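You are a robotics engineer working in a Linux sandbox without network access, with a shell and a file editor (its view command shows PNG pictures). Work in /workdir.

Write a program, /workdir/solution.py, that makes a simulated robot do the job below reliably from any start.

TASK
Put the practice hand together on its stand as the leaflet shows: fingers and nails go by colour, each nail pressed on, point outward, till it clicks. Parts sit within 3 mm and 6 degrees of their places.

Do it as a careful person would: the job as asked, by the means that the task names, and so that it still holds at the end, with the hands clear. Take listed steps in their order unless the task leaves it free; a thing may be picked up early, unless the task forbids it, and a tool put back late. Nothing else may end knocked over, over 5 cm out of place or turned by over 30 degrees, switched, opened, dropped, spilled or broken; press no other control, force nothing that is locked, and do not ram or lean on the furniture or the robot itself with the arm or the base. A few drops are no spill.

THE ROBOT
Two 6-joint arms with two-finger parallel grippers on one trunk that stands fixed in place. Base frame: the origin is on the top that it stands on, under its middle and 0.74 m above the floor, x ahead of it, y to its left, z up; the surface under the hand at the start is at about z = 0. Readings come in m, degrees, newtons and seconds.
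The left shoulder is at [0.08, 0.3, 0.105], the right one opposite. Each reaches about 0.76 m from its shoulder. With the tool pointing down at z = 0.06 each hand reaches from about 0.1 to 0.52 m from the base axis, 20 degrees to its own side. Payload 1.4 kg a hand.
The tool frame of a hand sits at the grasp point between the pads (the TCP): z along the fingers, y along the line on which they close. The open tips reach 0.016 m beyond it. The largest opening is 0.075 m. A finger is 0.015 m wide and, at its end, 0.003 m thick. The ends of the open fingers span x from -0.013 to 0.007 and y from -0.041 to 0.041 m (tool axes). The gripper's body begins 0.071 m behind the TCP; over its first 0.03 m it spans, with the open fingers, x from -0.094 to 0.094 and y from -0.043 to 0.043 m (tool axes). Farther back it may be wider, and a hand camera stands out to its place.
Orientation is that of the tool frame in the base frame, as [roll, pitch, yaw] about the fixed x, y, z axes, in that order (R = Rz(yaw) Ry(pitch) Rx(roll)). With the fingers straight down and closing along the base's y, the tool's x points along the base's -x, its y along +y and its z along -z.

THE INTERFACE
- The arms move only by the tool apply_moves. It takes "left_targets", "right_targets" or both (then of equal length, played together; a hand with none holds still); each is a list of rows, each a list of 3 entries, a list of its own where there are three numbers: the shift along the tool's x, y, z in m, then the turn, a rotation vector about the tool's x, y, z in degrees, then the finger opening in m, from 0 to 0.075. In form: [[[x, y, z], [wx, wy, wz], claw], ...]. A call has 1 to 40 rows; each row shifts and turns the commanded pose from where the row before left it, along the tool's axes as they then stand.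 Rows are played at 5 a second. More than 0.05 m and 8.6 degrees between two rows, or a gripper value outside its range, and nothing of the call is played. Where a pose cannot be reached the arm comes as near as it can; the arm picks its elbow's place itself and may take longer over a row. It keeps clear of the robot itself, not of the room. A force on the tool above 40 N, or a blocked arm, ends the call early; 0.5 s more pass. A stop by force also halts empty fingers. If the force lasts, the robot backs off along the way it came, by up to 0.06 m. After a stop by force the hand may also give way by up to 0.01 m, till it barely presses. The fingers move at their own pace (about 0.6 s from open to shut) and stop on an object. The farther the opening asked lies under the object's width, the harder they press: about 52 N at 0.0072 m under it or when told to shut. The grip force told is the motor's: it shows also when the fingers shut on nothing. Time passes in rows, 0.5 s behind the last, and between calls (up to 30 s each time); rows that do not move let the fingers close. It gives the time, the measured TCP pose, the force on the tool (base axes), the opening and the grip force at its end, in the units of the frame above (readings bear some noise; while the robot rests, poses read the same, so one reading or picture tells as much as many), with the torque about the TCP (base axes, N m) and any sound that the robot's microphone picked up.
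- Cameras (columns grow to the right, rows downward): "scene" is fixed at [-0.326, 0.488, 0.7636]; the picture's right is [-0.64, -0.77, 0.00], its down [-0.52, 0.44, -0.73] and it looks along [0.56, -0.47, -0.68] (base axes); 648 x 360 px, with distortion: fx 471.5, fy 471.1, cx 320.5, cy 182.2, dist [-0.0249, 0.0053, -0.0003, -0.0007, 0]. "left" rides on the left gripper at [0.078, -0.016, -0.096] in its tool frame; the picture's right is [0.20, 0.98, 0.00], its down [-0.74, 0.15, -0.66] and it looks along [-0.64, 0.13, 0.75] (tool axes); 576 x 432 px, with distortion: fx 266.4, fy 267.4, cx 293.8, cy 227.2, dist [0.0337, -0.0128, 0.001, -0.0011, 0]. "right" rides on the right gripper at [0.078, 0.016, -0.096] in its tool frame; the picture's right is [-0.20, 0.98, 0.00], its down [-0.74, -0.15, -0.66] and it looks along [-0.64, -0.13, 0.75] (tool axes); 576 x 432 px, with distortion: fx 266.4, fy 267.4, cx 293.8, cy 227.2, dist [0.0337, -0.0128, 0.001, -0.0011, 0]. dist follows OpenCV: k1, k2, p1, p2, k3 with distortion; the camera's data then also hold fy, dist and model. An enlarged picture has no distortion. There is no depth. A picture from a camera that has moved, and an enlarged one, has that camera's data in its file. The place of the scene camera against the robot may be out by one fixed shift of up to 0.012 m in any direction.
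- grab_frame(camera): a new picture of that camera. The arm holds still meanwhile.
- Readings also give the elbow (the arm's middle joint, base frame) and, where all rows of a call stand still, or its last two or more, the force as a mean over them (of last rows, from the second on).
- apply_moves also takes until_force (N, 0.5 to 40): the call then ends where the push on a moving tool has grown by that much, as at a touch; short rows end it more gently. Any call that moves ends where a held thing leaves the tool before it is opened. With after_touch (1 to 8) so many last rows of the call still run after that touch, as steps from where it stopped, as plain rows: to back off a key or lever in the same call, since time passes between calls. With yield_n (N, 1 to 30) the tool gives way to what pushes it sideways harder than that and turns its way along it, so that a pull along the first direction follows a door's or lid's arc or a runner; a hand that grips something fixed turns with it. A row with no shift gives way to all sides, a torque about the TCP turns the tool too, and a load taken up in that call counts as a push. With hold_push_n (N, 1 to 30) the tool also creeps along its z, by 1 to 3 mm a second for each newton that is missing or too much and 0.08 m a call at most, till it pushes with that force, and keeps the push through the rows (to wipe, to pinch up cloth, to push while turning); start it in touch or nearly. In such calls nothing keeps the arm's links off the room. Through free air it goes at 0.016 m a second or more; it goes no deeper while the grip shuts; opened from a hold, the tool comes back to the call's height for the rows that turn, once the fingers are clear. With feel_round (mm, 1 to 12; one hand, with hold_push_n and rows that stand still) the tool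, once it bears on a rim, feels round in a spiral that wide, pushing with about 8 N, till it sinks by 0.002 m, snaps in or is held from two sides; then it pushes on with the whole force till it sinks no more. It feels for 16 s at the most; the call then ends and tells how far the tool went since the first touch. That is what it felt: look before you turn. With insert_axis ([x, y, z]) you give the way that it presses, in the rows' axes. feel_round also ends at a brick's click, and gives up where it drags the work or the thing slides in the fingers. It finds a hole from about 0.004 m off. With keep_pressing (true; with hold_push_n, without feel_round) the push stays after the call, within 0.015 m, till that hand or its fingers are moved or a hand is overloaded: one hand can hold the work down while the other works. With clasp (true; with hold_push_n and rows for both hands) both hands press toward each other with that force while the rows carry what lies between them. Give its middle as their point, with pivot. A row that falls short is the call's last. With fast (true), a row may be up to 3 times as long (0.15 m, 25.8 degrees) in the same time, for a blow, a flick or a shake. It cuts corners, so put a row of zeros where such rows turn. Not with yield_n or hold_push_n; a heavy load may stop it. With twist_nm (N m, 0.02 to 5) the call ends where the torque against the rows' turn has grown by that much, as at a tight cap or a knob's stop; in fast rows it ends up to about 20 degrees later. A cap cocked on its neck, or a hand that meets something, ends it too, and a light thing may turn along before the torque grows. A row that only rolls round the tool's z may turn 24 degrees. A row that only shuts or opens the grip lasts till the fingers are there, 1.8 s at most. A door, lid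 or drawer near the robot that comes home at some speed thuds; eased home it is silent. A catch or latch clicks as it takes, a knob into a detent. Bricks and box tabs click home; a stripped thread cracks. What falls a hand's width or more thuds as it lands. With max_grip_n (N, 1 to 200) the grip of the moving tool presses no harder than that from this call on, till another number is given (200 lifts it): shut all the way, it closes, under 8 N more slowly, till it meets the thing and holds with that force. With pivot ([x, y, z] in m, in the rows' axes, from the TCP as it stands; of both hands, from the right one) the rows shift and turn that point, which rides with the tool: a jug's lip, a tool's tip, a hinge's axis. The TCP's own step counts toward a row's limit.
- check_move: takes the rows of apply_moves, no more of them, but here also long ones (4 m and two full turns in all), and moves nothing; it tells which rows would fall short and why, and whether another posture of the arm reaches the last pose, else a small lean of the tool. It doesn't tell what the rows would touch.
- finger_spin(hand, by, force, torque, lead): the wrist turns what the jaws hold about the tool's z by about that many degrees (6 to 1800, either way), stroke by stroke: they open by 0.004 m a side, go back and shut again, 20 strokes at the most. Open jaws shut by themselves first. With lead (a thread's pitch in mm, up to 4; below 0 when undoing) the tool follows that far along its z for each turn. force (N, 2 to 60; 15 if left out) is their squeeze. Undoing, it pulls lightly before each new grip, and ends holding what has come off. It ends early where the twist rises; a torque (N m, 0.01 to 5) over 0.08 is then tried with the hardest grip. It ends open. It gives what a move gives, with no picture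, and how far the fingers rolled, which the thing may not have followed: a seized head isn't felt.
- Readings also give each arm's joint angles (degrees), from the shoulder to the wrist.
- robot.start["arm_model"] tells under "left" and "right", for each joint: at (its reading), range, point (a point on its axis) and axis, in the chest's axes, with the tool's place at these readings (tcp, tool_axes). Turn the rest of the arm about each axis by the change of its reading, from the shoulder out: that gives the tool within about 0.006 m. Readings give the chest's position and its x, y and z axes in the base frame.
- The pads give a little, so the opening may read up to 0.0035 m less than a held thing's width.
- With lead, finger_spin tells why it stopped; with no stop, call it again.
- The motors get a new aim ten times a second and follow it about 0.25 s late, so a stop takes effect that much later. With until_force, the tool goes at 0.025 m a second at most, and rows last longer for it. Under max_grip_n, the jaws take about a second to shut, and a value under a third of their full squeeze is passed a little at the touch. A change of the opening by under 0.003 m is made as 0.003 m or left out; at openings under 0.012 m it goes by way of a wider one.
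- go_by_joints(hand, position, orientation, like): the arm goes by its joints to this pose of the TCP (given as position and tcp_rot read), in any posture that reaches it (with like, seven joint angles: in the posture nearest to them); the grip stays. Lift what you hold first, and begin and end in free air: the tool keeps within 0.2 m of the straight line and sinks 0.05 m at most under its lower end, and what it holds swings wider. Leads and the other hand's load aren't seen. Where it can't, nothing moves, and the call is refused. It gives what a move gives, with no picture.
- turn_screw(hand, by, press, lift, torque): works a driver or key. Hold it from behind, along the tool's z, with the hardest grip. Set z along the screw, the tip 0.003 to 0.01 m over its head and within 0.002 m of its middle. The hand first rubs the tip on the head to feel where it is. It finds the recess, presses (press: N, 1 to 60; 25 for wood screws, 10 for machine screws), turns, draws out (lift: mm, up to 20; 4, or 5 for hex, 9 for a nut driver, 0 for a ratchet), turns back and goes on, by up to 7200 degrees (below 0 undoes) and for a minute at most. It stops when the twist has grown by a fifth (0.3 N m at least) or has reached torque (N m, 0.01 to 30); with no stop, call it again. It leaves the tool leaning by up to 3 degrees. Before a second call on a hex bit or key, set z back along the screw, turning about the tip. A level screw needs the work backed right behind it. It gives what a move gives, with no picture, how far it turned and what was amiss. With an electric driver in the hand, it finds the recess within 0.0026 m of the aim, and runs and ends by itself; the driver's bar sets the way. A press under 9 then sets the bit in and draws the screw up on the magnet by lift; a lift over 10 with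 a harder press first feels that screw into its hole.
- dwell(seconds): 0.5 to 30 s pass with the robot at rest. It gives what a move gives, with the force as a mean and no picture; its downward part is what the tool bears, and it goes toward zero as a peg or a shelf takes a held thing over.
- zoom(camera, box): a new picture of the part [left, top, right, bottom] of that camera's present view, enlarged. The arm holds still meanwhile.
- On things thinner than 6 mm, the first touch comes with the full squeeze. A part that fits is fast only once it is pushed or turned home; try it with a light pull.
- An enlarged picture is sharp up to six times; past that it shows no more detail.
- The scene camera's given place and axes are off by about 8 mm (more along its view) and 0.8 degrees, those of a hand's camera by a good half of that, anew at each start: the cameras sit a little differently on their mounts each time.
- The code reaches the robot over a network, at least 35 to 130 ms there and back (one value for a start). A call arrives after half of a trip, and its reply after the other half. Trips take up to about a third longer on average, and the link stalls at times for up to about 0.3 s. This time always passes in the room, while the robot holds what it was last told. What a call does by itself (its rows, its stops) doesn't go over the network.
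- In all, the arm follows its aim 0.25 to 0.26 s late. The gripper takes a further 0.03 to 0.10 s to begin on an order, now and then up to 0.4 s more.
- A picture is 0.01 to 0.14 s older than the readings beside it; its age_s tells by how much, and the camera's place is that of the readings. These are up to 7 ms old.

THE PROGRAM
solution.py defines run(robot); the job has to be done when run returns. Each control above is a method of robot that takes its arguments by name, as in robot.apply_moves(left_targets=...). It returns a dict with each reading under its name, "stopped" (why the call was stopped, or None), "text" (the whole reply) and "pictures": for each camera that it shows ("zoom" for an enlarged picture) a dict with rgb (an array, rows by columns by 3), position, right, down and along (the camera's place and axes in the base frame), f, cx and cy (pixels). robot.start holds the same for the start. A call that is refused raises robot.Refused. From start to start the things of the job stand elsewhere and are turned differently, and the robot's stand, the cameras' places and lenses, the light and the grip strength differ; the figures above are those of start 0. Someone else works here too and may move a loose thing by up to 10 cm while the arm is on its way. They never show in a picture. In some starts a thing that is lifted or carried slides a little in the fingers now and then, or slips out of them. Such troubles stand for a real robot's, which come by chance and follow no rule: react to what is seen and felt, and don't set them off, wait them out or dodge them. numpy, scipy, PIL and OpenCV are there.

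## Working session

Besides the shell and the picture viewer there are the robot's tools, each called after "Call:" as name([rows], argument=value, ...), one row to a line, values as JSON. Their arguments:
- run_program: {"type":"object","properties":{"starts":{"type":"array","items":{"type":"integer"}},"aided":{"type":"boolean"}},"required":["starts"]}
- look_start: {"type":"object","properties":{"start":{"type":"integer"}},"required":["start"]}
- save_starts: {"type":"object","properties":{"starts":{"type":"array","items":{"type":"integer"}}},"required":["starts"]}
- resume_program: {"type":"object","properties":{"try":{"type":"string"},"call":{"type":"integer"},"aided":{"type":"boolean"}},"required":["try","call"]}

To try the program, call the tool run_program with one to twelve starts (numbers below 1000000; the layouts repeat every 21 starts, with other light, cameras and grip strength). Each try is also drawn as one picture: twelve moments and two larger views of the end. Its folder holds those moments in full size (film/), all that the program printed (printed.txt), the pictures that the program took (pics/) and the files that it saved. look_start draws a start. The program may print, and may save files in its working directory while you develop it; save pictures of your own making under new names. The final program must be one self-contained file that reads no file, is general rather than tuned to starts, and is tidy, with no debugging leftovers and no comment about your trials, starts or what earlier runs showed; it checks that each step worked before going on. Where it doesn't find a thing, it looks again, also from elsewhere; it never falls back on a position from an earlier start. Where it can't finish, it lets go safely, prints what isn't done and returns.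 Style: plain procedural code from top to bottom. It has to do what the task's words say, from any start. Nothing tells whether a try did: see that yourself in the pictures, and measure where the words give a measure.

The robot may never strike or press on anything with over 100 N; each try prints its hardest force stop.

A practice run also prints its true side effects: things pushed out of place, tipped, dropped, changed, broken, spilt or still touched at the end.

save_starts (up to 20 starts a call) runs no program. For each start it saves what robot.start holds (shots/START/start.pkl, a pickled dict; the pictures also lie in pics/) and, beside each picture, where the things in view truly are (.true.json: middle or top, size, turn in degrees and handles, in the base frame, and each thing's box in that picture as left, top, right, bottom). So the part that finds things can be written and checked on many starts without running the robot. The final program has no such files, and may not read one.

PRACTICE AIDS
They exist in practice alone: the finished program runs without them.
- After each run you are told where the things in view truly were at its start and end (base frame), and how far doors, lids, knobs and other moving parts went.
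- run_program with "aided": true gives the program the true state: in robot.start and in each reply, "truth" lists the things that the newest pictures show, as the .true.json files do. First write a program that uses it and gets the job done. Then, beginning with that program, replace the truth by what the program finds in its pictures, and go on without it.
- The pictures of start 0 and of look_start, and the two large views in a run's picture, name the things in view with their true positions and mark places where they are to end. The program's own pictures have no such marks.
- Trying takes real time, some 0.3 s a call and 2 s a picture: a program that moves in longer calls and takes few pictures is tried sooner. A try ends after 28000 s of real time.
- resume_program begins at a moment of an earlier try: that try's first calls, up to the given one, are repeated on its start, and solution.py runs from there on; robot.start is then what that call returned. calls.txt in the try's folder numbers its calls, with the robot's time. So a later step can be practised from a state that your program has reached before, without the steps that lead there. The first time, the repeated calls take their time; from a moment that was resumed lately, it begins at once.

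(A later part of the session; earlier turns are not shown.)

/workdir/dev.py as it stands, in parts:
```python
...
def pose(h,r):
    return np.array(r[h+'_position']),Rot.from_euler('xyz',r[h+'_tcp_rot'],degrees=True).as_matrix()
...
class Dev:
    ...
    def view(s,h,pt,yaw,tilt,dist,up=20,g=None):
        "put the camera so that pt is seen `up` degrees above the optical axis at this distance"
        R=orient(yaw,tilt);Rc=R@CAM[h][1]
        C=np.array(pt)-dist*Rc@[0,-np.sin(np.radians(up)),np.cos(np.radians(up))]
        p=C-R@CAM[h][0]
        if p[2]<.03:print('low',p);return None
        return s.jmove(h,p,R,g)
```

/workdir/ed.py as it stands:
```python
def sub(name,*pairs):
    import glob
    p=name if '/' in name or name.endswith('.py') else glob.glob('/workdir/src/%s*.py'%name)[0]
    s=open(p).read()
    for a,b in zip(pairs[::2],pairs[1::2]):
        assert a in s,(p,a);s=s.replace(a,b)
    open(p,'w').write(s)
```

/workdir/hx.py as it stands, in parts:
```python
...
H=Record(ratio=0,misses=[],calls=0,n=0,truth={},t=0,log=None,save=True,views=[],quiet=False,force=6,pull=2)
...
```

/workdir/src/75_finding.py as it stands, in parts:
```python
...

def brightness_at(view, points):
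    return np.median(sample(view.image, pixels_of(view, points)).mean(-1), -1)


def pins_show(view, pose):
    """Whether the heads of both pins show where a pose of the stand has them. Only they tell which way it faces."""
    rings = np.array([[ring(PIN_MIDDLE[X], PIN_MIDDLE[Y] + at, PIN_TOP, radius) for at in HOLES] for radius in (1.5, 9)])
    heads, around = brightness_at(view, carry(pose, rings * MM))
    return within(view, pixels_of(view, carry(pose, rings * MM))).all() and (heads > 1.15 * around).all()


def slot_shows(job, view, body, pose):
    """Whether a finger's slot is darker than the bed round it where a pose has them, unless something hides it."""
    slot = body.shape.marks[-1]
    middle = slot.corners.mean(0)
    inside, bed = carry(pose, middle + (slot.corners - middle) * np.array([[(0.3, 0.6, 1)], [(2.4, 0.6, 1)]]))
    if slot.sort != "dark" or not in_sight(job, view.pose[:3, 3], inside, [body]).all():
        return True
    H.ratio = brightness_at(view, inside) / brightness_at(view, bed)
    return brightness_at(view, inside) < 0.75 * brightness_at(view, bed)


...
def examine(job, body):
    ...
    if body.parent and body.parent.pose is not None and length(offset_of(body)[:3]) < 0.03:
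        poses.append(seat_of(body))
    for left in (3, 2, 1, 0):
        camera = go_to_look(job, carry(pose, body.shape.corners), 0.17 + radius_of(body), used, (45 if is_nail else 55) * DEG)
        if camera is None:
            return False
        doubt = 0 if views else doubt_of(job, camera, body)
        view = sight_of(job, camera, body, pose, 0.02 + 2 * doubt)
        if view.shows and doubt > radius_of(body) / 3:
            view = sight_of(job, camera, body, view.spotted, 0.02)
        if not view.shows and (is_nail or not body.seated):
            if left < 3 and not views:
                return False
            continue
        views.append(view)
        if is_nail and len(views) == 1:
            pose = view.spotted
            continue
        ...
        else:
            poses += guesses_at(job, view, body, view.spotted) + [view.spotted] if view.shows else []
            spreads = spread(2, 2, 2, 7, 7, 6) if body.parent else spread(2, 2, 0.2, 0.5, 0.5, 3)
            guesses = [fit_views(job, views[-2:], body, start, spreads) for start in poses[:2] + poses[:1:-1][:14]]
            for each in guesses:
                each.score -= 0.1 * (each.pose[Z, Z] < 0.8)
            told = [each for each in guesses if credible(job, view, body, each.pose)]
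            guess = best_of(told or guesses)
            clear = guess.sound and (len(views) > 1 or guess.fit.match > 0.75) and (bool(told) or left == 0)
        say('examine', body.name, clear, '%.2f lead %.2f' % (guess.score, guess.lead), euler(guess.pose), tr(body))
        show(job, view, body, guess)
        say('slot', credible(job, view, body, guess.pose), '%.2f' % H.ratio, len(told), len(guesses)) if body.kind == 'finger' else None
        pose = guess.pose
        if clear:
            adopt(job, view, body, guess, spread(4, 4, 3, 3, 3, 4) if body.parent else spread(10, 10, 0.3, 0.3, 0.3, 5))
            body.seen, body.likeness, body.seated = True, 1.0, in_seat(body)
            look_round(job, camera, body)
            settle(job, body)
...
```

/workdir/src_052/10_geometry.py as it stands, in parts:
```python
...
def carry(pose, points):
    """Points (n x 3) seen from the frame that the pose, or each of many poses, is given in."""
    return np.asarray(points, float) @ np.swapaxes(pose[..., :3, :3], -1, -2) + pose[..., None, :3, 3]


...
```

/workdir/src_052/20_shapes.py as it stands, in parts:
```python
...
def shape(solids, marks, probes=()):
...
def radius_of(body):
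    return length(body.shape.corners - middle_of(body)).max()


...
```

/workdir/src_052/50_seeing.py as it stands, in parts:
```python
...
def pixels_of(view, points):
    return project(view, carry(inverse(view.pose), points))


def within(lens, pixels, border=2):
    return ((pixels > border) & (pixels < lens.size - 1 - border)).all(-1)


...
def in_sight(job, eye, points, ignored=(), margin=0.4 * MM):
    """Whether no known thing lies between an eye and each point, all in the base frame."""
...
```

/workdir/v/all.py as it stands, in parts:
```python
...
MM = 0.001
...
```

```bash
cd /workdir && cat > e.py <<'EOF'
from ed import sub
sub('75', '''def brightness_at(view, points):
''', '''def shows_all(view, points):
    return within(view, pixels_of(view, points)).all()


def brightness_at(view, points):
''',
'''    return within(view, pixels_of(view, carry(pose, rings * MM))).all() and (heads > 1.15 * around).all()
''', '''    return shows_all(view, carry(pose, rings * MM)) and (heads > 1.15 * around).all()
''',
'''    if slot.sort != "dark" or not in_sight(job, view.pose[:3, 3], inside, [body]).all():
        return True
    H.ratio = brightness_at(view, inside) / brightness_at(view, bed)
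''', '''    if slot.sort != "dark" or not (shows_all(view, bed) and in_sight(job, view.pose[:3, 3], inside, [body]).all()):
        return True
    H.ratio = brightness_at(view, inside) / brightness_at(view, bed)
''',
'''        if view.shows and doubt > radius_of(body) / 3:
''', '''        if view.shows and (doubt > radius_of(body) / 3 or not shows_all(view, carry(view.spotted, body.shape.corners))):
''',
'''            clear = guess.sound and (len(views) > 1 or guess.fit.match > 0.75) and (bool(told) or left == 0)
''', '''            whole = body.kind != "finger" or shows_all(view, carry(guess.pose, body.shape.corners))
            clear = guess.sound and (len(views) > 1 or guess.fit.match > 0.75) and (bool(told) and whole or left == 0)
''')
EOF
python3 e.py && cat ed.py && cat release.py build.py sol_dev.py && cat hx.py | head -150; cat st.sh pre.sh
```

```text
def sub(name,*pairs):
    import glob
    p=name if '/' in name or name.endswith('.py') else glob.glob('/workdir/src/%s*.py'%name)[0]
    s=open(p).read()
    for a,b in zip(pairs[::2],pairs[1::2]):
        assert a in s,(p,a);s=s.replace(a,b)
    open(p,'w').write(s)
import glob,re,sys,subprocess
s=''.join(open(f).read() for f in sorted(glob.glob('/workdir/src/*.py'))).rstrip()+'\n'
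s='\n'.join(l for l in s.split('\n') if not re.match(r'\s*(say\(|show\(|H\.|checkpoint\()',l))
s=s.replace('except job.robot.Refused as refusal:','except job.robot.Refused:')
assert not re.search(r'\b(say|show|tr|toff|euler|mmdeg|checkpoint)\(',s), re.findall(r'.*\b(?:say|show|tr|toff|euler|mmdeg|checkpoint)\(.*',s)
compile(s,'x','exec')
open('/workdir/solution.py','w').write(s)
print(len(s.split('\n')),'lines',len(s),'bytes')
import glob,sys
s=''.join(open(f).read() for f in sorted(glob.glob('/workdir/src/*.py'))).rstrip()+'\n'
open('/workdir/v/all.py','w').write(s)
if len(sys.argv)>1:open(sys.argv[1],'w').write(s)
import sys; sys.path.insert(0,'/workdir')
import hx,traceback
def run(robot):
    try:hx.run(hx.Spy(robot))
    except Exception:hx.say('EXC',traceback.format_exc()[-1200:])
    hx.dump();hx.say('END calls',hx.H.calls,'cpu',hx.time.process_time())
"dev harness: the program's source plus logging"
import glob,os,sys,time,pickle
SRC=os.environ.get('SRC','/workdir/src')
exec(compile(''.join(open(f).read() for f in sorted(glob.glob(SRC+'/*.py'))),'/workdir/v/all.py','exec'),globals())
np.set_printoptions(precision=1,suppress=True,linewidth=200)
H=Record(ratio=0,misses=[],calls=0,n=0,truth={},t=0,log=None,save=True,views=[],quiet=False,force=6,pull=2)
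def say(*a):
    if H.log is None:H.log=open('log.txt','w')
    print('[%.0f]'%H.t,*a,file=H.log,flush=True)
def gap_to_shape(b,p):return gap_to_solids(b.shape.solids,p)
def mmdeg(v):return np.r_[v[:3]/MM,v[3:]/DEG]
class Spy:
    def __init__(s,r):s.r=r;s.start=r.start;s.Refused=r.Refused;s.note(r.start)
    def note(s,r):
        for o in r.get('truth') or []:H.truth[o['name']]=o
        H.t=r.get('t',H.t);return r
    def __getattr__(s,k):
        def f(**kw):
            H.calls+=1;r=s.note(getattr(s.r,k)(**kw))
            if r.get('stopped'):say('STOPPED',r['stopped'])
            for l in r['text'].split('\n'):
                if not l.startswith(('left_','right_','t:','chest','left joints allow','right joints allow')) and k not in('zoom','grab_frame') and l.strip() and l!=r.get('stopped'):say('TEXT',l[:200])
            return r
        return f
def overlay(job,view,body,pose,col=(0,255,255),im=None):
    if im is None:im=np.ascontiguousarray((255*view.image[:,:,::-1]**.75).astype(np.uint8))
    line=outline(job,view,body,pose)
    for u in project(view,carry(pose,line.points)):cv2.circle(im,tuple(int(round(x*8)) for x in u),9,col,-1,cv2.LINE_AA,3)
    return im
_fit=fit_outline
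def fit_outline(job,view,body,expected,prior,start=None):
    f=_fit(job,view,body,expected,prior,start)
    if H.quiet:return f
    H.n+=1
    if f:say('fit',H.n,view.camera.name,body.name,'m%.2f n%d s%.1f'%(f.match,f.count,f.surprise),mmdeg(step_between(view.pose@expected,view.pose@f.pose)))
    else:say('fit',H.n,view.camera.name,body.name,None)
    if H.save:
        im=overlay(job,view,body,expected,(255,0,0))
        if f:overlay(job,view,body,f.pose,im=im)
        cv2.imwrite('f%03d.jpg'%H.n,im)
        if f and H.save==2:pickle.dump(dict(image=(view.image*255+.5).astype(np.uint8),focal=view.focal,centre=view.centre,size=view.size,pose=view.pose,name=body.name,rel=f.pose,match=f.match,held=body.hand is not None),open('f%03d.pkl'%H.n,'wb'))
    return f
def snap(job,camera,points=None,margin=.02):
    v=take_view(job,camera) if points is None else view_of(job,camera,np.array(points),margin);H.n+=1
    cv2.imwrite('f%03d.jpg'%H.n,(255*v.image[:,:,::-1]**.75).astype(np.uint8));say('snap',H.n);return v
def tname(b):return {'stand':'hand stand','holder':'tip holder','palm':'practice palm','leaflet':'leaflet'}.get(b.kind) or b.colour+(' almond nail' if b.kind=='nail' else ' ball thumb' if b.colour=='red' else ' ball finger')
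def tpose(b):
    o=H.truth[tname(b)];T=shift(*o['centre'])@spin(Z,o['yaw']*DEG)
    if b.kind=='nail':return T@(spin(X,-o['tilt']*DEG) if o['tilt']<35 else spin(Y,o['tilt']*DEG))
    T=T@shift(z=-o['size'][2]/2)
    if b.kind=='palm':return T@shift(.0072,.0029)
    if b.kind=='finger':return T@shift(0,-o['size'][1]/2+.0064)
    return T
def tdiff(b):return mmdeg(step_between(tpose(b),place_of(b)))

def jump(job,arm,T):
    q=readings_for(arm,T);assert joint_room(q)>-.05,q/DEG
    return follow(job,arm,sweep(arm,arm.q,q))
def _pack(v,job):
    if isinstance(v,Record):
        for i,a in enumerate(job.arms):
            if v is a:return ('@arm',i)
        for i,b in enumerate(job.bodies):
            if v is b:return ('@body',i)
        return ('@rec',{k:_pack(x,job) for k,x in vars(v).items() if not callable(x)})
    if isinstance(v,list):return [_pack(x,job) for x in v]
    if isinstance(v,dict):return {k:_pack(x,job) for k,x in v.items() if k not in('pictures','arm_model')}
    return v
def _unpack(v,job):
    if isinstance(v,tuple) and len(v)==2 and isinstance(v[0],str) and v[0][:1]=='@':
        return job.arms[v[1]] if v[0]=='@arm' else job.bodies[v[1]] if v[0]=='@body' else Record(**_unpack(v[1],job))
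    if isinstance(v,list):return [_unpack(x,job) for x in v]
    if isinstance(v,dict):return {k:_unpack(x,job) for k,x in v.items()}
    return v
def checkpoint(job):
    np.save('misses.npy',np.array(H.misses))
    d=lambda r,skip:{k:_pack(v,job) for k,v in vars(r).items() if k not in skip}
    pickle.dump(dict(job=d(job,('robot','bodies','arms')),arms=[d(a,()) for a in job.arms],bodies=[d(b,('shape',)) for b in job.bodies],truth=H.truth,n=H.n),open('ck%d.pkl'%H.calls,'wb'));say('CHECKPOINT',H.calls)
def restore(robot,path):
    s=pickle.load(open('/workdir/runs/'+path,'rb'))
    job=new_job(Record(start=pickle.load(open('/workdir/shots/0/start.pkl','rb'))));job.robot=robot and Spy(robot)
    for r,d in zip([job]+job.arms+job.bodies,[s['job']]+s['arms']+s['bodies']):vars(r).update(_unpack(d,job))
    map_free_space(job)
    H.truth=s['truth'];H.n=s['n'];H.calls=int(path.split('ck')[-1][:-4]);return job
def hull_table(job):
    pts=[corners_of(b) for b in job.parts+[job.stand,job.holder] if b.pose is not None]+[np.array([[.06,.4,0],[.06,-.4,0],[0,0,0]])]
    r,c=cells_of(np.vstack(pts),FINE);m=np.zeros(map_points(FINE).shape[:2],np.uint8)
    cv2.fillConvexPoly(m,cv2.convexHull(np.c_[c,r].astype(np.int32)),1);job.table=cv2.dilate(m,disc(25)[1])>0;job.known[:]=True
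    if job.palm.pose[0,3]>.65:P=map_points(FINE);job.table=(P[...,1]<.36)&(P[...,1]>-.42)&(P[...,0]>0)
def tr(b):
    if tname(b) not in H.truth:return ''
    o=H.truth[tname(b)];return 'T %s yaw %d tilt %d'%(np.array(o['centre'])*1000,o['yaw'],o['tilt'])
def euler(P):return np.r_[P[:3,3]/MM,Rotation.from_matrix(P[:3,:3]).as_euler('ZXY',degrees=True)]
def toff(b):
    if b.parent is None or tname(b) not in H.truth or tname(b.parent) not in H.truth:return ''
    o=H.truth[tname(b)];S=tpose(b.parent)@b.seat;P=tpose(b)
    return 'TRUE off %s tilt %d'%(mmdeg(step_between(np.eye(4),inverse(S)@P))[[0,1,2,5]],o['tilt'])
H.obs=[];_learn=learn;_note=note_joints
def learn(job,camera,body,seen,information):
    a=camera.hand
    if a is not None and camera.kind=='camera':H.obs.append(dict(side=a.side,q=a.q.copy(),play=a.play,ways=getattr(a,'ways',np.zeros(6)).copy(),name=body.name,kind=body.kind,seen=seen,info=information,held=body.hand is not None,n=H.n,t=H.t,load=a.load and a.load.name,
        true=tpose(body) if body.kind!='jaws' and tname(body) in H.truth else None,nominal=camera.nominal,mount=camera.pose.copy(),aim=a.aim.copy()))
    _learn(job,camera,body,seen,information)
def note_joints(job,arm,path):
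    w=getattr(arm,'ways',np.zeros(6));b=arm.q
    for q in np.atleast_2d(path):w=np.clip(w+(q-b)/(.15*DEG),-1,1);b=q
    arm.ways=w;_note(job,arm,path)
def dump():pickle.dump(H.obs,open('obs.pkl','wb'))
_survey=survey
def survey(job,view):
    q=H.quiet;H.quiet=True;_survey(job,view);H.quiet=q;H.n+=1
    im=np.ascontiguousarray((255*view.image[:,:,::-1]**.75).astype(np.uint8))
    for b in job.things:
        if b.pose is not None:overlay(job,view,b,inverse(view.pose)@place_of(b),(0,255,255) if b.likeness else (0,0,255),im)
    cv2.imwrite('f%03d.jpg'%H.n,im)
    say('survey',H.n,view.camera.name,' '.join('--' if b.pose is None else '%d'%length(tdiff(b)[:2]) if tname(b) in H.truth else '?' for b in job.things))
_fv=fit_views
def fit_views(*a):
    q=H.quiet;H.quiet=True;r=_fv(*a);H.quiet=q;return r
def show(job,view,body,guess):
    if H.save:H.n+=1;cv2.imwrite('f%03d.jpg'%H.n,overlay(job,view,body,inverse(view.pose)@guess.pose));say('guessed',H.n,guess.fit and 'm%.2f n%d'%(guess.fit.match,guess.fit.count))
_print=print
def print(*a,**k):
    if k.get('file') is not None or H.log is None:_print(*a,**k)
def startup(robot):
    job=new_job(Spy(robot))
    for arm in job.arms:persist(job,wake,arm,3)
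    persist(job,take_stock,job.things,2)
    for arm in job.arms:persist(job,learn_arm,arm,2)
    checkpoint(job);return job
def keep_view(view,body,name):
    pickle.dump(dict(image=(view.image*255+.5).astype(np.uint8),focal=view.focal,centre=view.centre,size=view.size,pose=view.pose,cam=view.camera.name,gains=view.camera.gains,brightness=view.camera.brightness,name=body.name,guess=body.pose,truth=H.truth.get(tname(body))),open(name,'wb'))
#!/bin/bash
# st.sh run : setbacks and outcome per start
for d in runs/$1_start*; do echo "== ${d##*start} $(grep -a 'END calls' $d/log.txt | cut -c1-30)"; grep -a "SETBACK\|FAILED\|EXC" $d/log.txt | sed 's/^\[[0-9]*\] //; s/ TRUE.*//; s/SETBACK //; s/the //g' | cut -c1-60 | sort | uniq -c | sort -rn | awk '{$1=$1; printf "%s; ", $0}'; echo; grep -a "review.*nail" $d/log.txt | grep -a TRUE | awk '{c=$3; t[c]=$NF} END{for(k in t)printf "%s t%s ",k,t[k]; print ""}'; done
#!/bin/bash
# pre.sh run start from to [width]
grep -av "guessed\|renewed\|glimpse\|survey\| force \|stops so\|CHECK\|peek${6:+\|$6}" runs/$1_start$2/log.txt | awk -F'[][]' -v a=$3 -v b=$4 '$2>=a && $2<=b' | sed 's/seated False clicked False//; s/advance \([a-z ]*\) \[.*\] *T/adv T/; s/  */ /g; s/\[ /[/g; s/ \]/]/g; s/\(\.[0-9][0-9]\)[0-9]*/\1/g; s/\(fit [0-9]*\) [a-z]* \([a-z ]* m[^ ]* n[^ ]* s[^ ]*\).*/\1 \2/; s/; the commanded.*//; s/STOPPED stopped in//' | cut -c1-${5:-120} | uniq
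```

```bash
cd /workdir && python3 release.py && cp solution.py release_3.py && cp sol_dev.py solution.py && rm -rf src_057 && cp -r src src_057
```

```text
2642 lines 131011 bytes
```

Call:
run_program(starts=[1030,1036,1040,1043,1049,1031,1034,1041,1033,1035,1038,1042], aided=true)

```text
start 1030: the program ran to its end; ended at 1759 s after 1391 calls; force stops 0; side effects: none; picture: runs/057_start1030/film.png
truly, at the start (base frame, m): hand stand middle [0.508, -0.066, 0.015], turned 9.0 degrees; practice palm middle [0.712, 0.081, 0.011], turned -6.0 degrees; red ball thumb middle [0.04, 0.122, 0.008], turned -101.0 degrees; yellow ball finger middle [0.3, 0.124, 0.008], turned 8.0 degrees; green ball finger middle [0.092, -0.014, 0.008], turned -22.0 degrees; blue ball finger middle [0.352, 0.148, 0.008], turned 15.0 degrees; purple ball finger middle [0.226, 0.085, 0.008], turned 3.0 degrees; red almond nail middle [0.336, 0.011, 0.006], turned -155.0 degrees; yellow almond nail middle [0.176, 0.032, 0.006], turned 51.0 degrees; green almond nail middle [0.377, 0.07, 0.006], turned 52.0 degrees; blue almond nail middle [0.277, -0.236, 0.006], turned 4.0 degrees; purple almond nail middle [0.203, -0.147, 0.006], turned 79.0 degrees; leaflet middle [0.58, -0.344, 0.133], turned 175.0 degrees; tip holder middle [0.245, -0.047, 0.01], turned 0.0 degrees
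truly, at the end (base frame, m): hand stand middle [0.508, -0.066, 0.015], turned 9.0 degrees; practice palm middle [0.516, -0.107, 0.023], turned 9.0 degrees; red ball thumb middle [0.452, -0.096, 0.02], turned 70.0 degrees; yellow ball finger middle [0.465, -0.023, 0.02], turned 29.0 degrees; green ball finger middle [0.494, -0.005, 0.02], turned 14.0 degrees; blue ball finger middle [0.528, -0.008, 0.02], turned -5.0 degrees; purple ball finger middle [0.559, -0.025, 0.02], turned -25.0 degrees; red almond nail middle [0.43, -0.088, 0.022], turned 69.0 degrees; yellow almond nail middle [0.448, 0.007, 0.022], turned 29.0 degrees; green almond nail middle [0.484, 0.032, 0.022], turned 13.0 degrees; blue almond nail middle [0.531, 0.027, 0.022], turned -4.0 degrees; purple almond nail middle [0.571, -0.001, 0.023], turned -25.0 degrees; leaflet middle [0.58, -0.344, 0.133], turned 175.0 degrees

start 1036: the program ran to its end; ended at 5032 s after 4436 calls; force stops 1, the hardest at 42 N; side effects: none; picture: runs/057_start1036/film.png
truly, at the start (base frame, m): hand stand middle [0.48, -0.054, 0.015], turned -1.0 degrees; practice palm middle [0.72, -0.03, 0.011], turned -162.0 degrees; red ball thumb middle [0.04, 0.078, 0.008], turned 95.0 degrees; yellow ball finger middle [0.289, 0.07, 0.008], turned 0.0 degrees; green ball finger middle [0.142, 0.179, 0.008], turned -53.0 degrees; blue ball finger middle [0.369, 0.141, 0.008], turned 115.0 degrees; purple ball finger middle [0.21, 0.059, 0.008], turned 169.0 degrees; red almond nail middle [0.293, 0.142, 0.006], turned -117.0 degrees; yellow almond nail middle [0.156, 0.01, 0.006], turned 57.0 degrees; green almond nail middle [0.339, 0.041, 0.006], turned -22.0 degrees; blue almond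 nail middle [0.238, -0.005, 0.006], turned 26.0 degrees; purple almond nail middle [0.174, -0.036, 0.005], turned -72.0 degrees; leaflet middle [0.59, -0.332, 0.133], turned 172.0 degrees; tip holder middle [0.217, -0.074, 0.01], turned -7.0 degrees
truly, at the end (base frame, m): hand stand middle [0.48, -0.054, 0.015], turned -1.0 degrees; practice palm middle [0.48, -0.098, 0.03], turned -1.0 degrees; red ball thumb middle [0.4, -0.087, 0.02], turned 66.0 degrees; yellow ball finger middle [0.426, -0.014, 0.021], turned -172.0 degrees; green ball finger middle [0.477, 0.021, 0.02], turned 2.0 degrees; blue ball finger middle [0.413, 0.083, 0.009], turned -86.0 degrees; purple ball finger middle [0.545, -0.011, 0.02], turned -34.0 degrees; red almond nail middle [0.378, -0.077, 0.022], turned 66.0 degrees; green almond nail middle [0.476, 0.06, 0.022], turned 3.0 degrees; purple almond nail middle [0.174, -0.036, 0.005], turned -72.0 degrees; leaflet middle [0.59, -0.332, 0.133], turned 172.0 degrees

start 1040: the program ran to its end; ended at 1135 s after 895 calls; force stops 0; side effects: none; picture: runs/057_start1040/film.png
truly, at the start (base frame, m): hand stand middle [0.342, 0.127, 0.015], turned 96.0 degrees; practice palm middle [0.215, 0.363, 0.011], turned -43.0 degrees; red ball thumb middle [0.137, 0.159, 0.008], turned -165.0 degrees; yellow ball finger middle [0.207, -0.107, 0.008], turned -85.0 degrees; green ball finger middle [0.208, -0.314, 0.008], turned 154.0 degrees; blue ball finger middle [0.205, -0.049, 0.008], turned -58.0 degrees; purple ball finger middle [0.252, -0.157, 0.008], turned 103.0 degrees; red almond nail middle [0.428, -0.068, 0.006], turned -52.0 degrees; yellow almond nail middle [0.354, -0.289, 0.006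], turned -170.0 degrees; green almond nail middle [0.277, -0.031, 0.006], turned -124.0 degrees; blue almond nail middle [0.295, -0.159, 0.006], turned 162.0 degrees; tip holder middle [0.343, -0.16, 0.01], turned 85.0 degrees; leaflet middle [0.656, 0.131, 0.133], turned -92.0 degrees; tall glass middle [0.69, -0.449, 0.075], turned -90.0 degrees; art brush middle [0.705, -0.435, 0.125], turned 5.0 degrees; art brush middle [0.697, -0.468, 0.126], turned -72.0 degrees
truly, at the end (base frame, m): hand stand middle [0.342, 0.127, 0.015], turned 96.0 degrees; practice palm middle [0.384, 0.132, 0.023], turned 96.0 degrees; yellow ball finger middle [0.298, 0.085, 0.02], turned 118.0 degrees; green ball finger middle [0.282, 0.114, 0.02], turned 103.0 degrees; blue ball finger middle [0.285, 0.148, 0.02], turned 86.0 degrees; purple ball finger middle [0.304, 0.179, 0.02], turned 64.0 degrees; blue almond nail middle [0.25, 0.151, 0.022], turned 86.0 degrees; purple almond nail middle [0.28, 0.191, 0.022], turned 64.0 degrees

start 1043: the program ran to its end; ended at 1527 s after 1189 calls; force stops 0; side effects: none; picture: runs/057_start1043/film.png
truly, at the start (base frame, m): hand stand middle [0.493, -0.023, 0.015], turned 0.0 degrees; practice palm middle [0.749, 0.09, 0.011], turned -125.0 degrees; red ball thumb middle [0.299, 0.193, 0.008], turned -104.0 degrees; yellow ball finger middle [0.285, 0.077, 0.008], turned -11.0 degrees; green ball finger middle [0.098, 0.055, 0.008], turned -92.0 degrees; blue ball finger middle [0.465, 0.18, 0.008], turned 4.0 degrees; purple ball finger middle [0.353, 0.062, 0.008], turned 174.0 degrees; red almond nail middle [0.344, -0.116, 0.006], turned 39.0 degrees; yellow almond nail middle [0.228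, -0.128, 0.006], turned 136.0 degrees; green almond nail middle [0.373, -0.039, 0.006], turned 23.0 degrees; blue almond nail middle [0.234, 0.049, 0.006], turned -94.0 degrees; purple almond nail middle [0.168, -0.139, 0.006], turned -123.0 degrees; leaflet middle [0.536, -0.321, 0.133], turned -170.0 degrees; tip holder middle [0.245, -0.047, 0.01], turned 0.0 degrees
truly, at the end (base frame, m): hand stand middle [0.493, -0.024, 0.015], turned 0.0 degrees; practice palm middle [0.493, -0.067, 0.023], turned 1.0 degrees; red ball thumb middle [0.433, -0.047, 0.02], turned 62.0 degrees; yellow ball finger middle [0.455, 0.025, 0.02], turned 22.0 degrees; green ball finger middle [0.488, 0.037, 0.02], turned 3.0 degrees; blue ball finger middle [0.52, 0.031, 0.02], turned -12.0 degrees; purple ball finger middle [0.547, 0.008, 0.02], turned -30.0 degrees; red almond nail middle [0.411, -0.036, 0.022], turned 62.0 degrees; yellow almond nail middle [0.443, 0.057, 0.022], turned 21.0 degrees; green almond nail middle [0.486, 0.076, 0.022], turned 3.0 degrees; blue almond nail middle [0.527, 0.065, 0.022], turned -11.0 degrees; purple almond nail middle [0.56, 0.031, 0.022], turned -29.0 degrees; leaflet middle [0.536, -0.321, 0.133], turned -170.0 degrees

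start 1049: the program ran to its end; ended at 1136 s after 837 calls; force stops 0; side effects: none; picture: runs/057_start1049/film.png
truly, at the start (base frame, m): hand stand middle [0.323, -0.007, 0.015], turned 90.0 degrees; practice palm middle [0.327, 0.226, 0.011], turned 9.0 degrees; red ball thumb middle [0.429, -0.23, 0.008], turned 6.0 degrees; yellow ball finger middle [0.132, -0.167, 0.008], turned 166.0 degrees; green ball finger middle [0.207, -0.424, 0.008], turned -59.0 degrees; blue ball finger middle [0.126, -0.044, 0.008], turned 177.0 degrees; purple ball finger middle [0.224, -0.272, 0.008], turned 109.0 degrees; red almond nail middle [0.281, -0.179, 0.006], turned 110.0 degrees; yellow almond nail middle [0.209, -0.341, 0.006], turned 135.0 degrees; green almond nail middle [0.348, -0.144, 0.006], turned -30.0 degrees; blue almond nail middle [0.24, -0.191, 0.006], turned -75.0 degrees; purple almond nail middle [0.287, -0.246, 0.006], turned 22.0 degrees; tip holder middle [0.35, -0.272, 0.01], turned 90.0 degrees; leaflet middle [0.6, -0.039, 0.133], turned -91.0 degrees; tall glass middle [0.69, -0.549, 0.075], turned -90.0 degrees; art brush middle [0.697, -0.568, 0.126], turned -72.0 degrees
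truly, at the end (base frame, m): hand stand middle [0.324, -0.007, 0.015], turned 90.0 degrees; practice palm middle [0.366, -0.007, 0.023], turned 89.0 degrees; blue ball finger middle [0.27, 0.023, 0.02], turned 76.0 degrees; purple ball finger middle [0.292, 0.048, 0.02], turned 57.0 degrees; purple almond nail middle [0.269, 0.063, 0.022], turned 57.0 degrees

start 1031: the program ran to its end; ended at 1746 s after 1359 calls; force stops 0; side effects: none; picture: runs/057_start1031/film.png
truly, at the start (base frame, m): hand stand middle [0.494, -0.021, 0.015], turned -3.0 degrees; practice palm middle [0.744, -0.133, 0.011], turned 49.0 degrees; red ball thumb middle [0.187, 0.056, 0.008], turned -98.0 degrees; yellow ball finger middle [0.297, 0.069, 0.008], turned 108.0 degrees; green ball finger middle [0.135, 0.162, 0.008], turned 3.0 degrees; blue ball finger middle [0.415, 0.202, 0.008], turned 62.0 degrees; purple ball finger middle [0.211, 0.197, 0.008], turned 159.0 degrees; red almond nail middle [0.29, 0.0, 0.006], turned -93.0 degrees; green almond nail middle [0.346, -0.074, 0.02], turned -4.0 degrees; blue almond nail middle [0.287, -0.08, 0.011], turned -167.0 degrees; purple almond nail middle [0.236, -0.015, 0.006], turned -154.0 degrees; leaflet middle [0.446, -0.352, 0.133], turned -178.0 degrees; tip holder middle [0.254, -0.072, 0.01], turned -4.0 degrees
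truly, at the end (base frame, m): hand stand middle [0.494, -0.021, 0.015], turned -3.0 degrees; practice palm middle [0.493, -0.065, 0.023], turned -1.0 degrees; red ball thumb middle [0.433, -0.043, 0.02], turned 60.0 degrees; yellow ball finger middle [0.458, 0.027, 0.02], turned 20.0 degrees; green ball finger middle [0.491, 0.04, 0.02], turned 2.0 degrees; blue ball finger middle [0.523, 0.032, 0.02], turned -14.0 degrees; purple ball finger middle [0.55, 0.008, 0.02], turned -35.0 degrees; red almond nail middle [0.412, -0.031, 0.022], turned 60.0 degrees; yellow almond nail middle [0.446, 0.059, 0.022], turned 21.0 degrees; green almond nail middle [0.49, 0.079, 0.022], turned 2.0 degrees; blue almond nail middle [0.532, 0.066, 0.022], turned -16.0 degrees; purple almond nail middle [0.566, 0.031, 0.023], turned -34.0 degrees; leaflet middle [0.446, -0.352, 0.133], turned -178.0 degrees

start 1034: the program ran to its end; ended at 1284 s after 1041 calls; force stops 0; side effects: none; picture: runs/057_start1034/film.png
truly, at the start (base frame, m): hand stand middle [0.291, 0.148, 0.015], turned -94.0 degrees; practice palm middle [0.331, 0.398, 0.011], turned -25.0 degrees; red ball thumb middle [0.127, -0.064, 0.008], turned 8.0 degrees; yellow ball finger middle [0.125, -0.002, 0.008], turned 89.0 degrees; green ball finger middle [0.24, -0.364, 0.008], turned -67.0 degrees; blue ball finger middle [0.234, -0.008, 0.008], turned 104.0 degrees; purple ball finger middle [0.055, -0.113, 0.008], turned 59.0 degrees; red almond nail middle [0.307, -0.125, 0.006], turned -9.0 degrees; yellow almond nail middle [0.437, -0.271, 0.006], turned 164.0 degrees; green almond nail middle [0.245, -0.108, 0.006], turned -126.0 degrees; blue almond nail middle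 [0.375, -0.093, 0.011], turned 108.0 degrees; purple almond nail middle [0.159, -0.163, 0.006], turned -148.0 degrees; tip holder middle [0.37, -0.108, 0.01], turned 82.0 degrees; leaflet middle [0.56, 0.117, 0.133], turned -84.0 degrees; tall glass middle [0.64, -0.449, 0.075], turned -90.0 degrees; art brush middle [0.655, -0.435, 0.125], turned 5.0 degrees
truly, at the end (base frame, m): hand stand middle [0.291, 0.148, 0.015], turned -94.0 degrees; practice palm middle [0.249, 0.15, 0.023], turned -95.0 degrees; red ball thumb middle [0.273, 0.209, 0.02], turned -32.0 degrees; yellow ball finger middle [0.343, 0.18, 0.02], turned -73.0 degrees; green ball finger middle [0.353, 0.147, 0.02], turned -90.0 degrees; blue ball finger middle [0.343, 0.114, 0.02], turned -108.0 degrees; purple ball finger middle [0.318, 0.088, 0.02], turned -129.0 degrees; red almond nail middle [0.286, 0.23, 0.022], turned -32.0 degrees; yellow almond nail middle [0.376, 0.19, 0.022], turned -73.0 degrees; green almond nail middle [0.391, 0.147, 0.022], turned -90.0 degrees; blue almond nail middle [0.377, 0.103, 0.022], turned -107.0 degrees; purple almond nail middle [0.339, 0.071, 0.022], turned -129.0 degrees

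start 1041: the program ran to its end; ended at 1289 s after 1067 calls; force stops 1, the hardest at 40 N; side effects: none; picture: runs/057_start1041/film.png
truly, at the start (base frame, m): hand stand middle [0.252, -0.058, 0.015], turned -101.0 degrees; practice palm middle [0.297, 0.169, 0.011], turned -118.0 degrees; red ball thumb middle [0.142, -0.277, 0.008], turned -2.0 degrees; yellow ball finger middle [0.232, -0.304, 0.008], turned 82.0 degrees; green ball finger middle [0.321, -0.567, 0.008], turned 66.0 degrees; blue ball finger middle [0.049, -0.148, 0.008], turned -4.0 degrees; purple ball finger middle [0.264, -0.36, 0.008], turned 98.0 degrees; red almond nail middle [0.304, -0.312, 0.006], turned 31.0 degrees; yellow almond nail middle [0.226, -0.429, 0.006], turned 79.0 degrees; green almond nail middle [0.371, -0.229, 0.006], turned 144.0 degrees; blue almond nail middle [0.399, -0.364, 0.005], turned 153.0 degrees; purple almond nail middle [0.375, -0.424, 0.02], turned 101.0 degrees; tip holder middle [0.369, -0.378, 0.01], turned 101.0 degrees; leaflet middle [0.609, -0.062, 0.133], turned -85.0 degrees
truly, at the end (base frame, m): hand stand middle [0.252, -0.058, 0.015], turned -101.0 degrees; practice palm middle [0.21, -0.051, 0.023], turned -102.0 degrees; red ball thumb middle [0.242, 0.005, 0.02], turned -39.0 degrees; green ball finger middle [0.313, -0.067, 0.02], turned -98.0 degrees; blue ball finger middle [0.299, -0.098, 0.02], turned -115.0 degrees; purple ball finger middle [0.272, -0.119, 0.02], turned -133.0 degrees; blue almond nail middle [0.33, -0.113, 0.023], turned -115.0 degrees; purple almond nail middle [0.291, -0.138, 0.022], turned -135.0 degrees; tip holder middle [0.369, -0.378, 0.01], turned 101.0 degrees

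start 1033: the program ran to its end; ended at 6366 s after 4626 calls; force stops 1, the hardest at 100 N; side effects: none; picture: runs/057_start1033/film.png
truly, at the start (base frame, m): hand stand middle [0.511, 0.015, 0.015], turned 4.0 degrees; practice palm middle [0.752, 0.102, 0.011], turned -128.0 degrees; red ball thumb middle [0.159, -0.105, 0.008], turned 89.0 degrees; yellow ball finger middle [0.281, 0.048, 0.008], turned -6.0 degrees; green ball finger middle [0.081, 0.156, 0.008], turned 78.0 degrees; blue ball finger middle [0.346, 0.066, 0.008], turned 9.0 degrees; purple ball finger middle [0.198, 0.046, 0.008], turned -91.0 degrees; red almond nail middle [0.275, -0.052, 0.012], turned -36.0 degrees; yellow almond nail middle [0.09, 0.078, 0.006], turned 5.0 degrees; green almond nail middle [0.326, -0.104, 0.006], turned 92.0 degrees; blue almond nail middle [0.229, -0.143, 0.006], turned 173.0 degrees; purple almond nail middle [0.136, 0.026, 0.006], turned 14.0 degrees; leaflet middle [0.552, -0.259, 0.133], turned -176.0 degrees; tip holder middle [0.245, -0.047, 0.01], turned 0.0 degrees; tall glass middle [-0.049, -0.39, 0.075], turned 180.0 degrees; art brush middle [-0.062, -0.407, 0.126], turned -130.0 degrees
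truly, at the end (base frame, m): hand stand middle [0.51, 0.014, 0.015], turned 4.0 degrees; practice palm middle [0.514, -0.028, 0.023], turned 5.0 degrees; red ball thumb middle [0.202, 0.048, 0.008], turned -137.0 degrees; yellow ball finger middle [0.47, 0.061, 0.02], turned 26.0 degrees; green ball finger middle [0.502, 0.076, 0.02], turned 9.0 degrees; blue ball finger middle [0.569, 0.206, 0.008], turned 1.0 degrees; purple ball finger middle [0.564, 0.05, 0.02], turned -30.0 degrees; red almond nail middle [0.219, 0.031, 0.011], turned -138.0 degrees; yellow almond nail middle [0.455, 0.091, 0.022], turned 25.0 degrees; green almond nail middle [0.496, 0.114, 0.022], turned 10.0 degrees; blue almond nail middle [0.568, 0.241, 0.01], turned 2.0 degrees; purple almond nail middle [0.578, 0.074, 0.022], turned -29.0 degrees; leaflet middle [0.552, -0.259, 0.133], turned -176.0 degrees

start 1035: the program ran to its end; ended at 6318 s after 4986 calls; force stops 1, the hardest at 51 N; side effects: none; picture: runs/057_start1035/film.png
truly, at the start (base frame, m): hand stand middle [0.498, -0.061, 0.015], turned 1.0 degrees; practice palm middle [0.736, -0.002, 0.011], turned 46.0 degrees; red ball thumb middle [0.15, -0.21, 0.008], turned 40.0 degrees; yellow ball finger middle [0.384, 0.168, 0.008], turned 20.0 degrees; green ball finger middle [0.164, 0.081, 0.008], turned -179.0 degrees; blue ball finger middle [0.36, 0.056, 0.008], turned 3.0 degrees; purple ball finger middle [0.276, 0.128, 0.008], turned 83.0 degrees; red almond nail middle [0.291, -0.043, 0.02], turned 0.0 degrees; yellow almond nail middle [0.086, 0.0, 0.006], turned 163.0 degrees; green almond nail middle [0.316, -0.125, 0.006], turned -169.0 degrees; blue almond nail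 middle [0.245, -0.043, 0.02], turned 0.0 degrees; purple almond nail middle [0.277, 0.057, 0.006], turned 119.0 degrees; leaflet middle [0.455, -0.334, 0.133], turned -173.0 degrees; tip holder middle [0.245, -0.047, 0.01], turned 0.0 degrees
truly, at the end (base frame, m): hand stand middle [0.498, -0.061, 0.015], turned 0.0 degrees; practice palm middle [0.5, -0.104, 0.023], turned 0.0 degrees; red ball thumb middle [0.439, -0.085, 0.02], turned 63.0 degrees; yellow ball finger middle [0.461, -0.014, 0.02], turned 25.0 degrees; green ball finger middle [0.499, 0.0, 0.02], turned -2.0 degrees; blue ball finger middle [0.526, -0.007, 0.02], turned -11.0 degrees; purple ball finger middle [0.554, -0.029, 0.02], turned -29.0 degrees; red almond nail middle [0.417, -0.074, 0.022], turned 65.0 degrees; yellow almond nail middle [0.447, 0.018, 0.022], turned 25.0 degrees; green almond nail middle [0.5, 0.038, 0.021], turned -8.0 degrees; blue almond nail middle [0.533, 0.027, 0.022], turned -11.0 degrees; purple almond nail middle [0.567, -0.005, 0.022], turned -27.0 degrees; leaflet middle [0.455, -0.334, 0.133], turned -173.0 degrees

start 1038: the program ran to its end; ended at 1308 s after 922 calls; force stops 0; side effects: none; picture: runs/057_start1038/film.png
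truly, at the start (base frame, m): hand stand middle [0.376, 0.197, 0.015], turned 40.0 degrees; practice palm middle [0.533, 0.365, 0.011], turned -67.0 degrees; red ball thumb middle [0.08, -0.123, 0.008], turned -158.0 degrees; yellow ball finger middle [0.164, 0.122, 0.008], turned 44.0 degrees; green ball finger middle [-0.026, 0.116, 0.008], turned -40.0 degrees; blue ball finger middle [0.189, 0.165, 0.008], turned 42.0 degrees; purple ball finger middle [0.138, 0.042, 0.008], turned 50.0 degrees; red almond nail middle [0.342, 0.009, 0.006], turned 21.0 degrees; yellow almond nail middle [0.081, -0.021, 0.006], turned 156.0 degrees; green almond nail middle [0.217, 0.058, 0.006], turned -174.0 degrees; blue almond nail middle [0.313, -0.044, 0.006], turned 12.0 degrees; purple almond nail middle [0.346, -0.078, 0.006], turned 20.0 degrees; tall glass middle [0.242, -0.452, 0.075], turned -135.0 degrees; tip holder middle [0.206, -0.001, 0.01], turned 45.0 degrees; leaflet middle [0.623, -0.003, 0.133], turned -133.0 degrees
truly, at the end (base frame, m): hand stand middle [0.376, 0.197, 0.015], turned 40.0 degrees; practice palm middle [0.404, 0.164, 0.023], turned 41.0 degrees; red ball thumb middle [0.345, 0.141, 0.02], turned 102.0 degrees; yellow ball finger middle [0.315, 0.208, 0.02], turned 64.0 degrees; green ball finger middle [0.332, 0.24, 0.02], turned 45.0 degrees; blue ball finger middle [0.362, 0.256, 0.02], turned 27.0 degrees; purple ball finger middle [0.397, 0.257, 0.02], turned 10.0 degrees; red almond nail middle [0.322, 0.136, 0.022], turned 102.0 degrees; yellow almond nail middle [0.284, 0.223, 0.022], turned 64.0 degrees; green almond nail middle [0.305, 0.267, 0.022], turned 45.0 degrees; blue almond nail middle [0.346, 0.287, 0.022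], turned 28.0 degrees; purple almond nail middle [0.392, 0.283, 0.021], turned 10.0 degrees

start 1042: the program ran to its end; ended at 1552 s after 1376 calls; force stops 0; side effects: none; picture: runs/057_start1042/film.png
truly, at the start (base frame, m): hand stand middle [0.364, -0.204, 0.015], turned 133.0 degrees; practice palm middle [0.218, 0.024, 0.011], turned 67.0 degrees; red ball thumb middle [0.679, -0.539, 0.008], turned 129.0 degrees; yellow ball finger middle [0.395, -0.441, 0.008], turned 111.0 degrees; green ball finger middle [0.569, -0.578, 0.008], turned -88.0 degrees; blue ball finger middle [0.271, -0.399, 0.008], turned 113.0 degrees; purple ball finger middle [0.464, -0.508, 0.008], turned -136.0 degrees; red almond nail middle [0.469, -0.395, 0.006], turned -51.0 degrees; yellow almond nail middle [0.616, -0.529, 0.006], turned -162.0 degrees; green almond nail middle [0.541, -0.232, 0.006], turned -8.0 degrees; blue almond nail middle [0.494, -0.454, 0.006], turned 35.0 degrees; purple almond nail middle [0.547, -0.431, 0.006], turned 168.0 degrees; leaflet middle [0.484, 0.039, 0.133], turned -46.0 degrees; cotton bud pot middle [0.065, 0.631, 0.048], turned -45.0 degrees
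truly, at the end (base frame, m): hand stand middle [0.364, -0.203, 0.015], turned 133.0 degrees; practice palm middle [0.394, -0.174, 0.023], turned 131.0 degrees; red ball thumb middle [0.42, -0.233, 0.02], turned -164.0 degrees; yellow ball finger middle [0.351, -0.262, 0.02], turned 154.0 degrees; green ball finger middle [0.319, -0.246, 0.02], turned 134.0 degrees; blue ball finger middle [0.303, -0.217, 0.02], turned 119.0 degrees; purple ball finger middle [0.302, -0.181, 0.02], turned 96.0 degrees; red almond nail middle [0.427, -0.256, 0.022], turned -165.0 degrees; yellow almond nail middle [0.335, -0.293, 0.023], turned 154.0 degrees; green almond nail middle [0.291, -0.273, 0.022], turned 134.0 degrees; blue almond nail middle [0.273, -0.234, 0.022], turned 118.0 degrees; purple almond nail middle [0.275, -0.184, 0.022], turned 97.0 degrees
```

```bash
cd /workdir && ./st.sh 057; python3 q2.py 057 2>&1 | tail -20
```

```text
== 1030 [1759] END calls 1391 cpu 177.
2 something is in way of right hand; 2 purple finger is not where it was; 1 yellow nail slipped out of jaws; 
purple t1 red t1 yellow t1 blue t0 green t0 
== 1031 [1746] END calls 1359 cpu 183.
1 yellow nail is not where it was; 1 something is in way of left hand; 1 blue nail slipped out of jaws; 1 blue nail is not where it was; 
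purple t3 red t1 yellow t2 blue t0 green t1 
== 1033 [6366] END calls 4626 cpu 635.
16 red finger is not where it was; 13 blue finger is not where it was; 5 something is in way of right hand; 4 left arm was held up; 2 something is in way of left hand; 2 red nail is not where it was; 2 red finger has shifted in jaws; 2 palm slipped out of jaws; 2 left arm cannot reach; 2 blue finger slipped out of jaws; 1 right arm cannot reach; 1 palm is not where it was; 1 palm did not go in; 1 left arm stopped short; 1 jaws missed purple nail; 1 green finger slipped out of jaws; 1 FAILED red nail; 1 FAILED red finger; 1 FAILED blue nail; 1 FAILED blue finger; 
purple t0 red t21 yellow t0 blue t5 green t0 
== 1034 [1284] END calls 1041 cpu 120.
1 jaws missed purple nail; 
purple t5 red t1 yellow t1 blue t0 green t0 
== 1035 [6318] END calls 4986 cpu 524.
34 green finger is not where it was; 5 something is in way of left hand; 4 something is in way of right hand; 3 FAILED green nail; 1 yellow finger is not where it was; 1 left arm stopped short; 1 jaws missed green nail; 1 jaws missed blue nail; 1 FAILED green finger; 
purple t1 red t1 yellow t3 blue t0 green t0 
== 1036 [5032] END calls 4436 cpu 425.
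12 palm did not go in; 5 left arm was held up; 4 blue nail is nowhere to be seen; 3 blue nail is not where it was; 2 something is in way of left hand; 2 palm has shifted in jaws; 2 jaws missed blue nail; 1 something is in way of right hand; 1 right arm was held up; 1 right arm cannot reach; 1 left arm stopped short; 1 jaws missed blue finger; 1 blue nail slipped out of jaws; 1 blue nail is out of reach; 1 blue finger is not where it was; 1 FAILED purple nail; 1 FAILED palm; 1 FAILED blue nail; 
red t5 yellow t1 blue t0 green t0 
== 1038 [1308] END calls 922 cpu 162.9
1 yellow finger is not where it was; 1 left arm finds no free way; 
purple t0 red t1 yellow t0 blue t0 green t1 
== 1040 [1135] END calls 895 cpu 116.8
1 jaws missed green finger; 
purple t0 red t0 yellow t6 blue t5 green t1 
== 1041 [1288] END calls 1067 cpu 138.
2 right arm stopped short; 
purple t0 red t1 yellow t0 blue t1 green t0 
== 1042 [1552] END calls 1376 cpu 141.
4 something is in way of right hand; 1 yellow nail is not where it was; 1 green finger is not where it was; 
purple t1 red t1 yellow t2 blue t0 green t1 
== 1043 [1527] END calls 1189 cpu 152.
1 something is in way of left hand; 
purple t1 red t0 yellow t1 blue t1 green t2 
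== 1049 [1136] END calls 837 cpu 104.4

purple t0 red t0 yellow t3 blue t2 green t0 
057_start1035 [5874] [  90.   -8. -178.]
057_start1035 [5895] [  90.   -8. -178.]
057_start1035 [5916] [  90.   -8. -178.]
057_start1035 [5941] [  90.   -8. -178.]
057_start1035 [5965] [  90.   -8. -178.]
057_start1035 [5986] [  90.   -8. -178.]
057_start1035 [6010] [  90.   -8. -178.]
057_start1035 [6033] [  90.   -8. -178.]
057_start1035 [6061] [  90.   -8. -178.]
057_start1035 [6082] [  90.   -8. -178.]
057_start1035 [6104] [  90.   -8. -178.]
057_start1035 [6129] [  90.   -8. -178.]
057_start1035 [6153] [  90.   -8. -178.]
057_start1035 [6176] [  90.   -8. -178.]
057_start1035 [6200] [  90.   -8. -178.]
057_start1035 [6220] [  90.   -8. -178.]
057_start1035 [6242] [  90.   -8. -178.]
057_start1035 [6269] [  90.   -8. -178.]
057_start1035 [6292] [  90.   -8. -178.]
057_start1036 [1950] [-90.  16. 178.]
```

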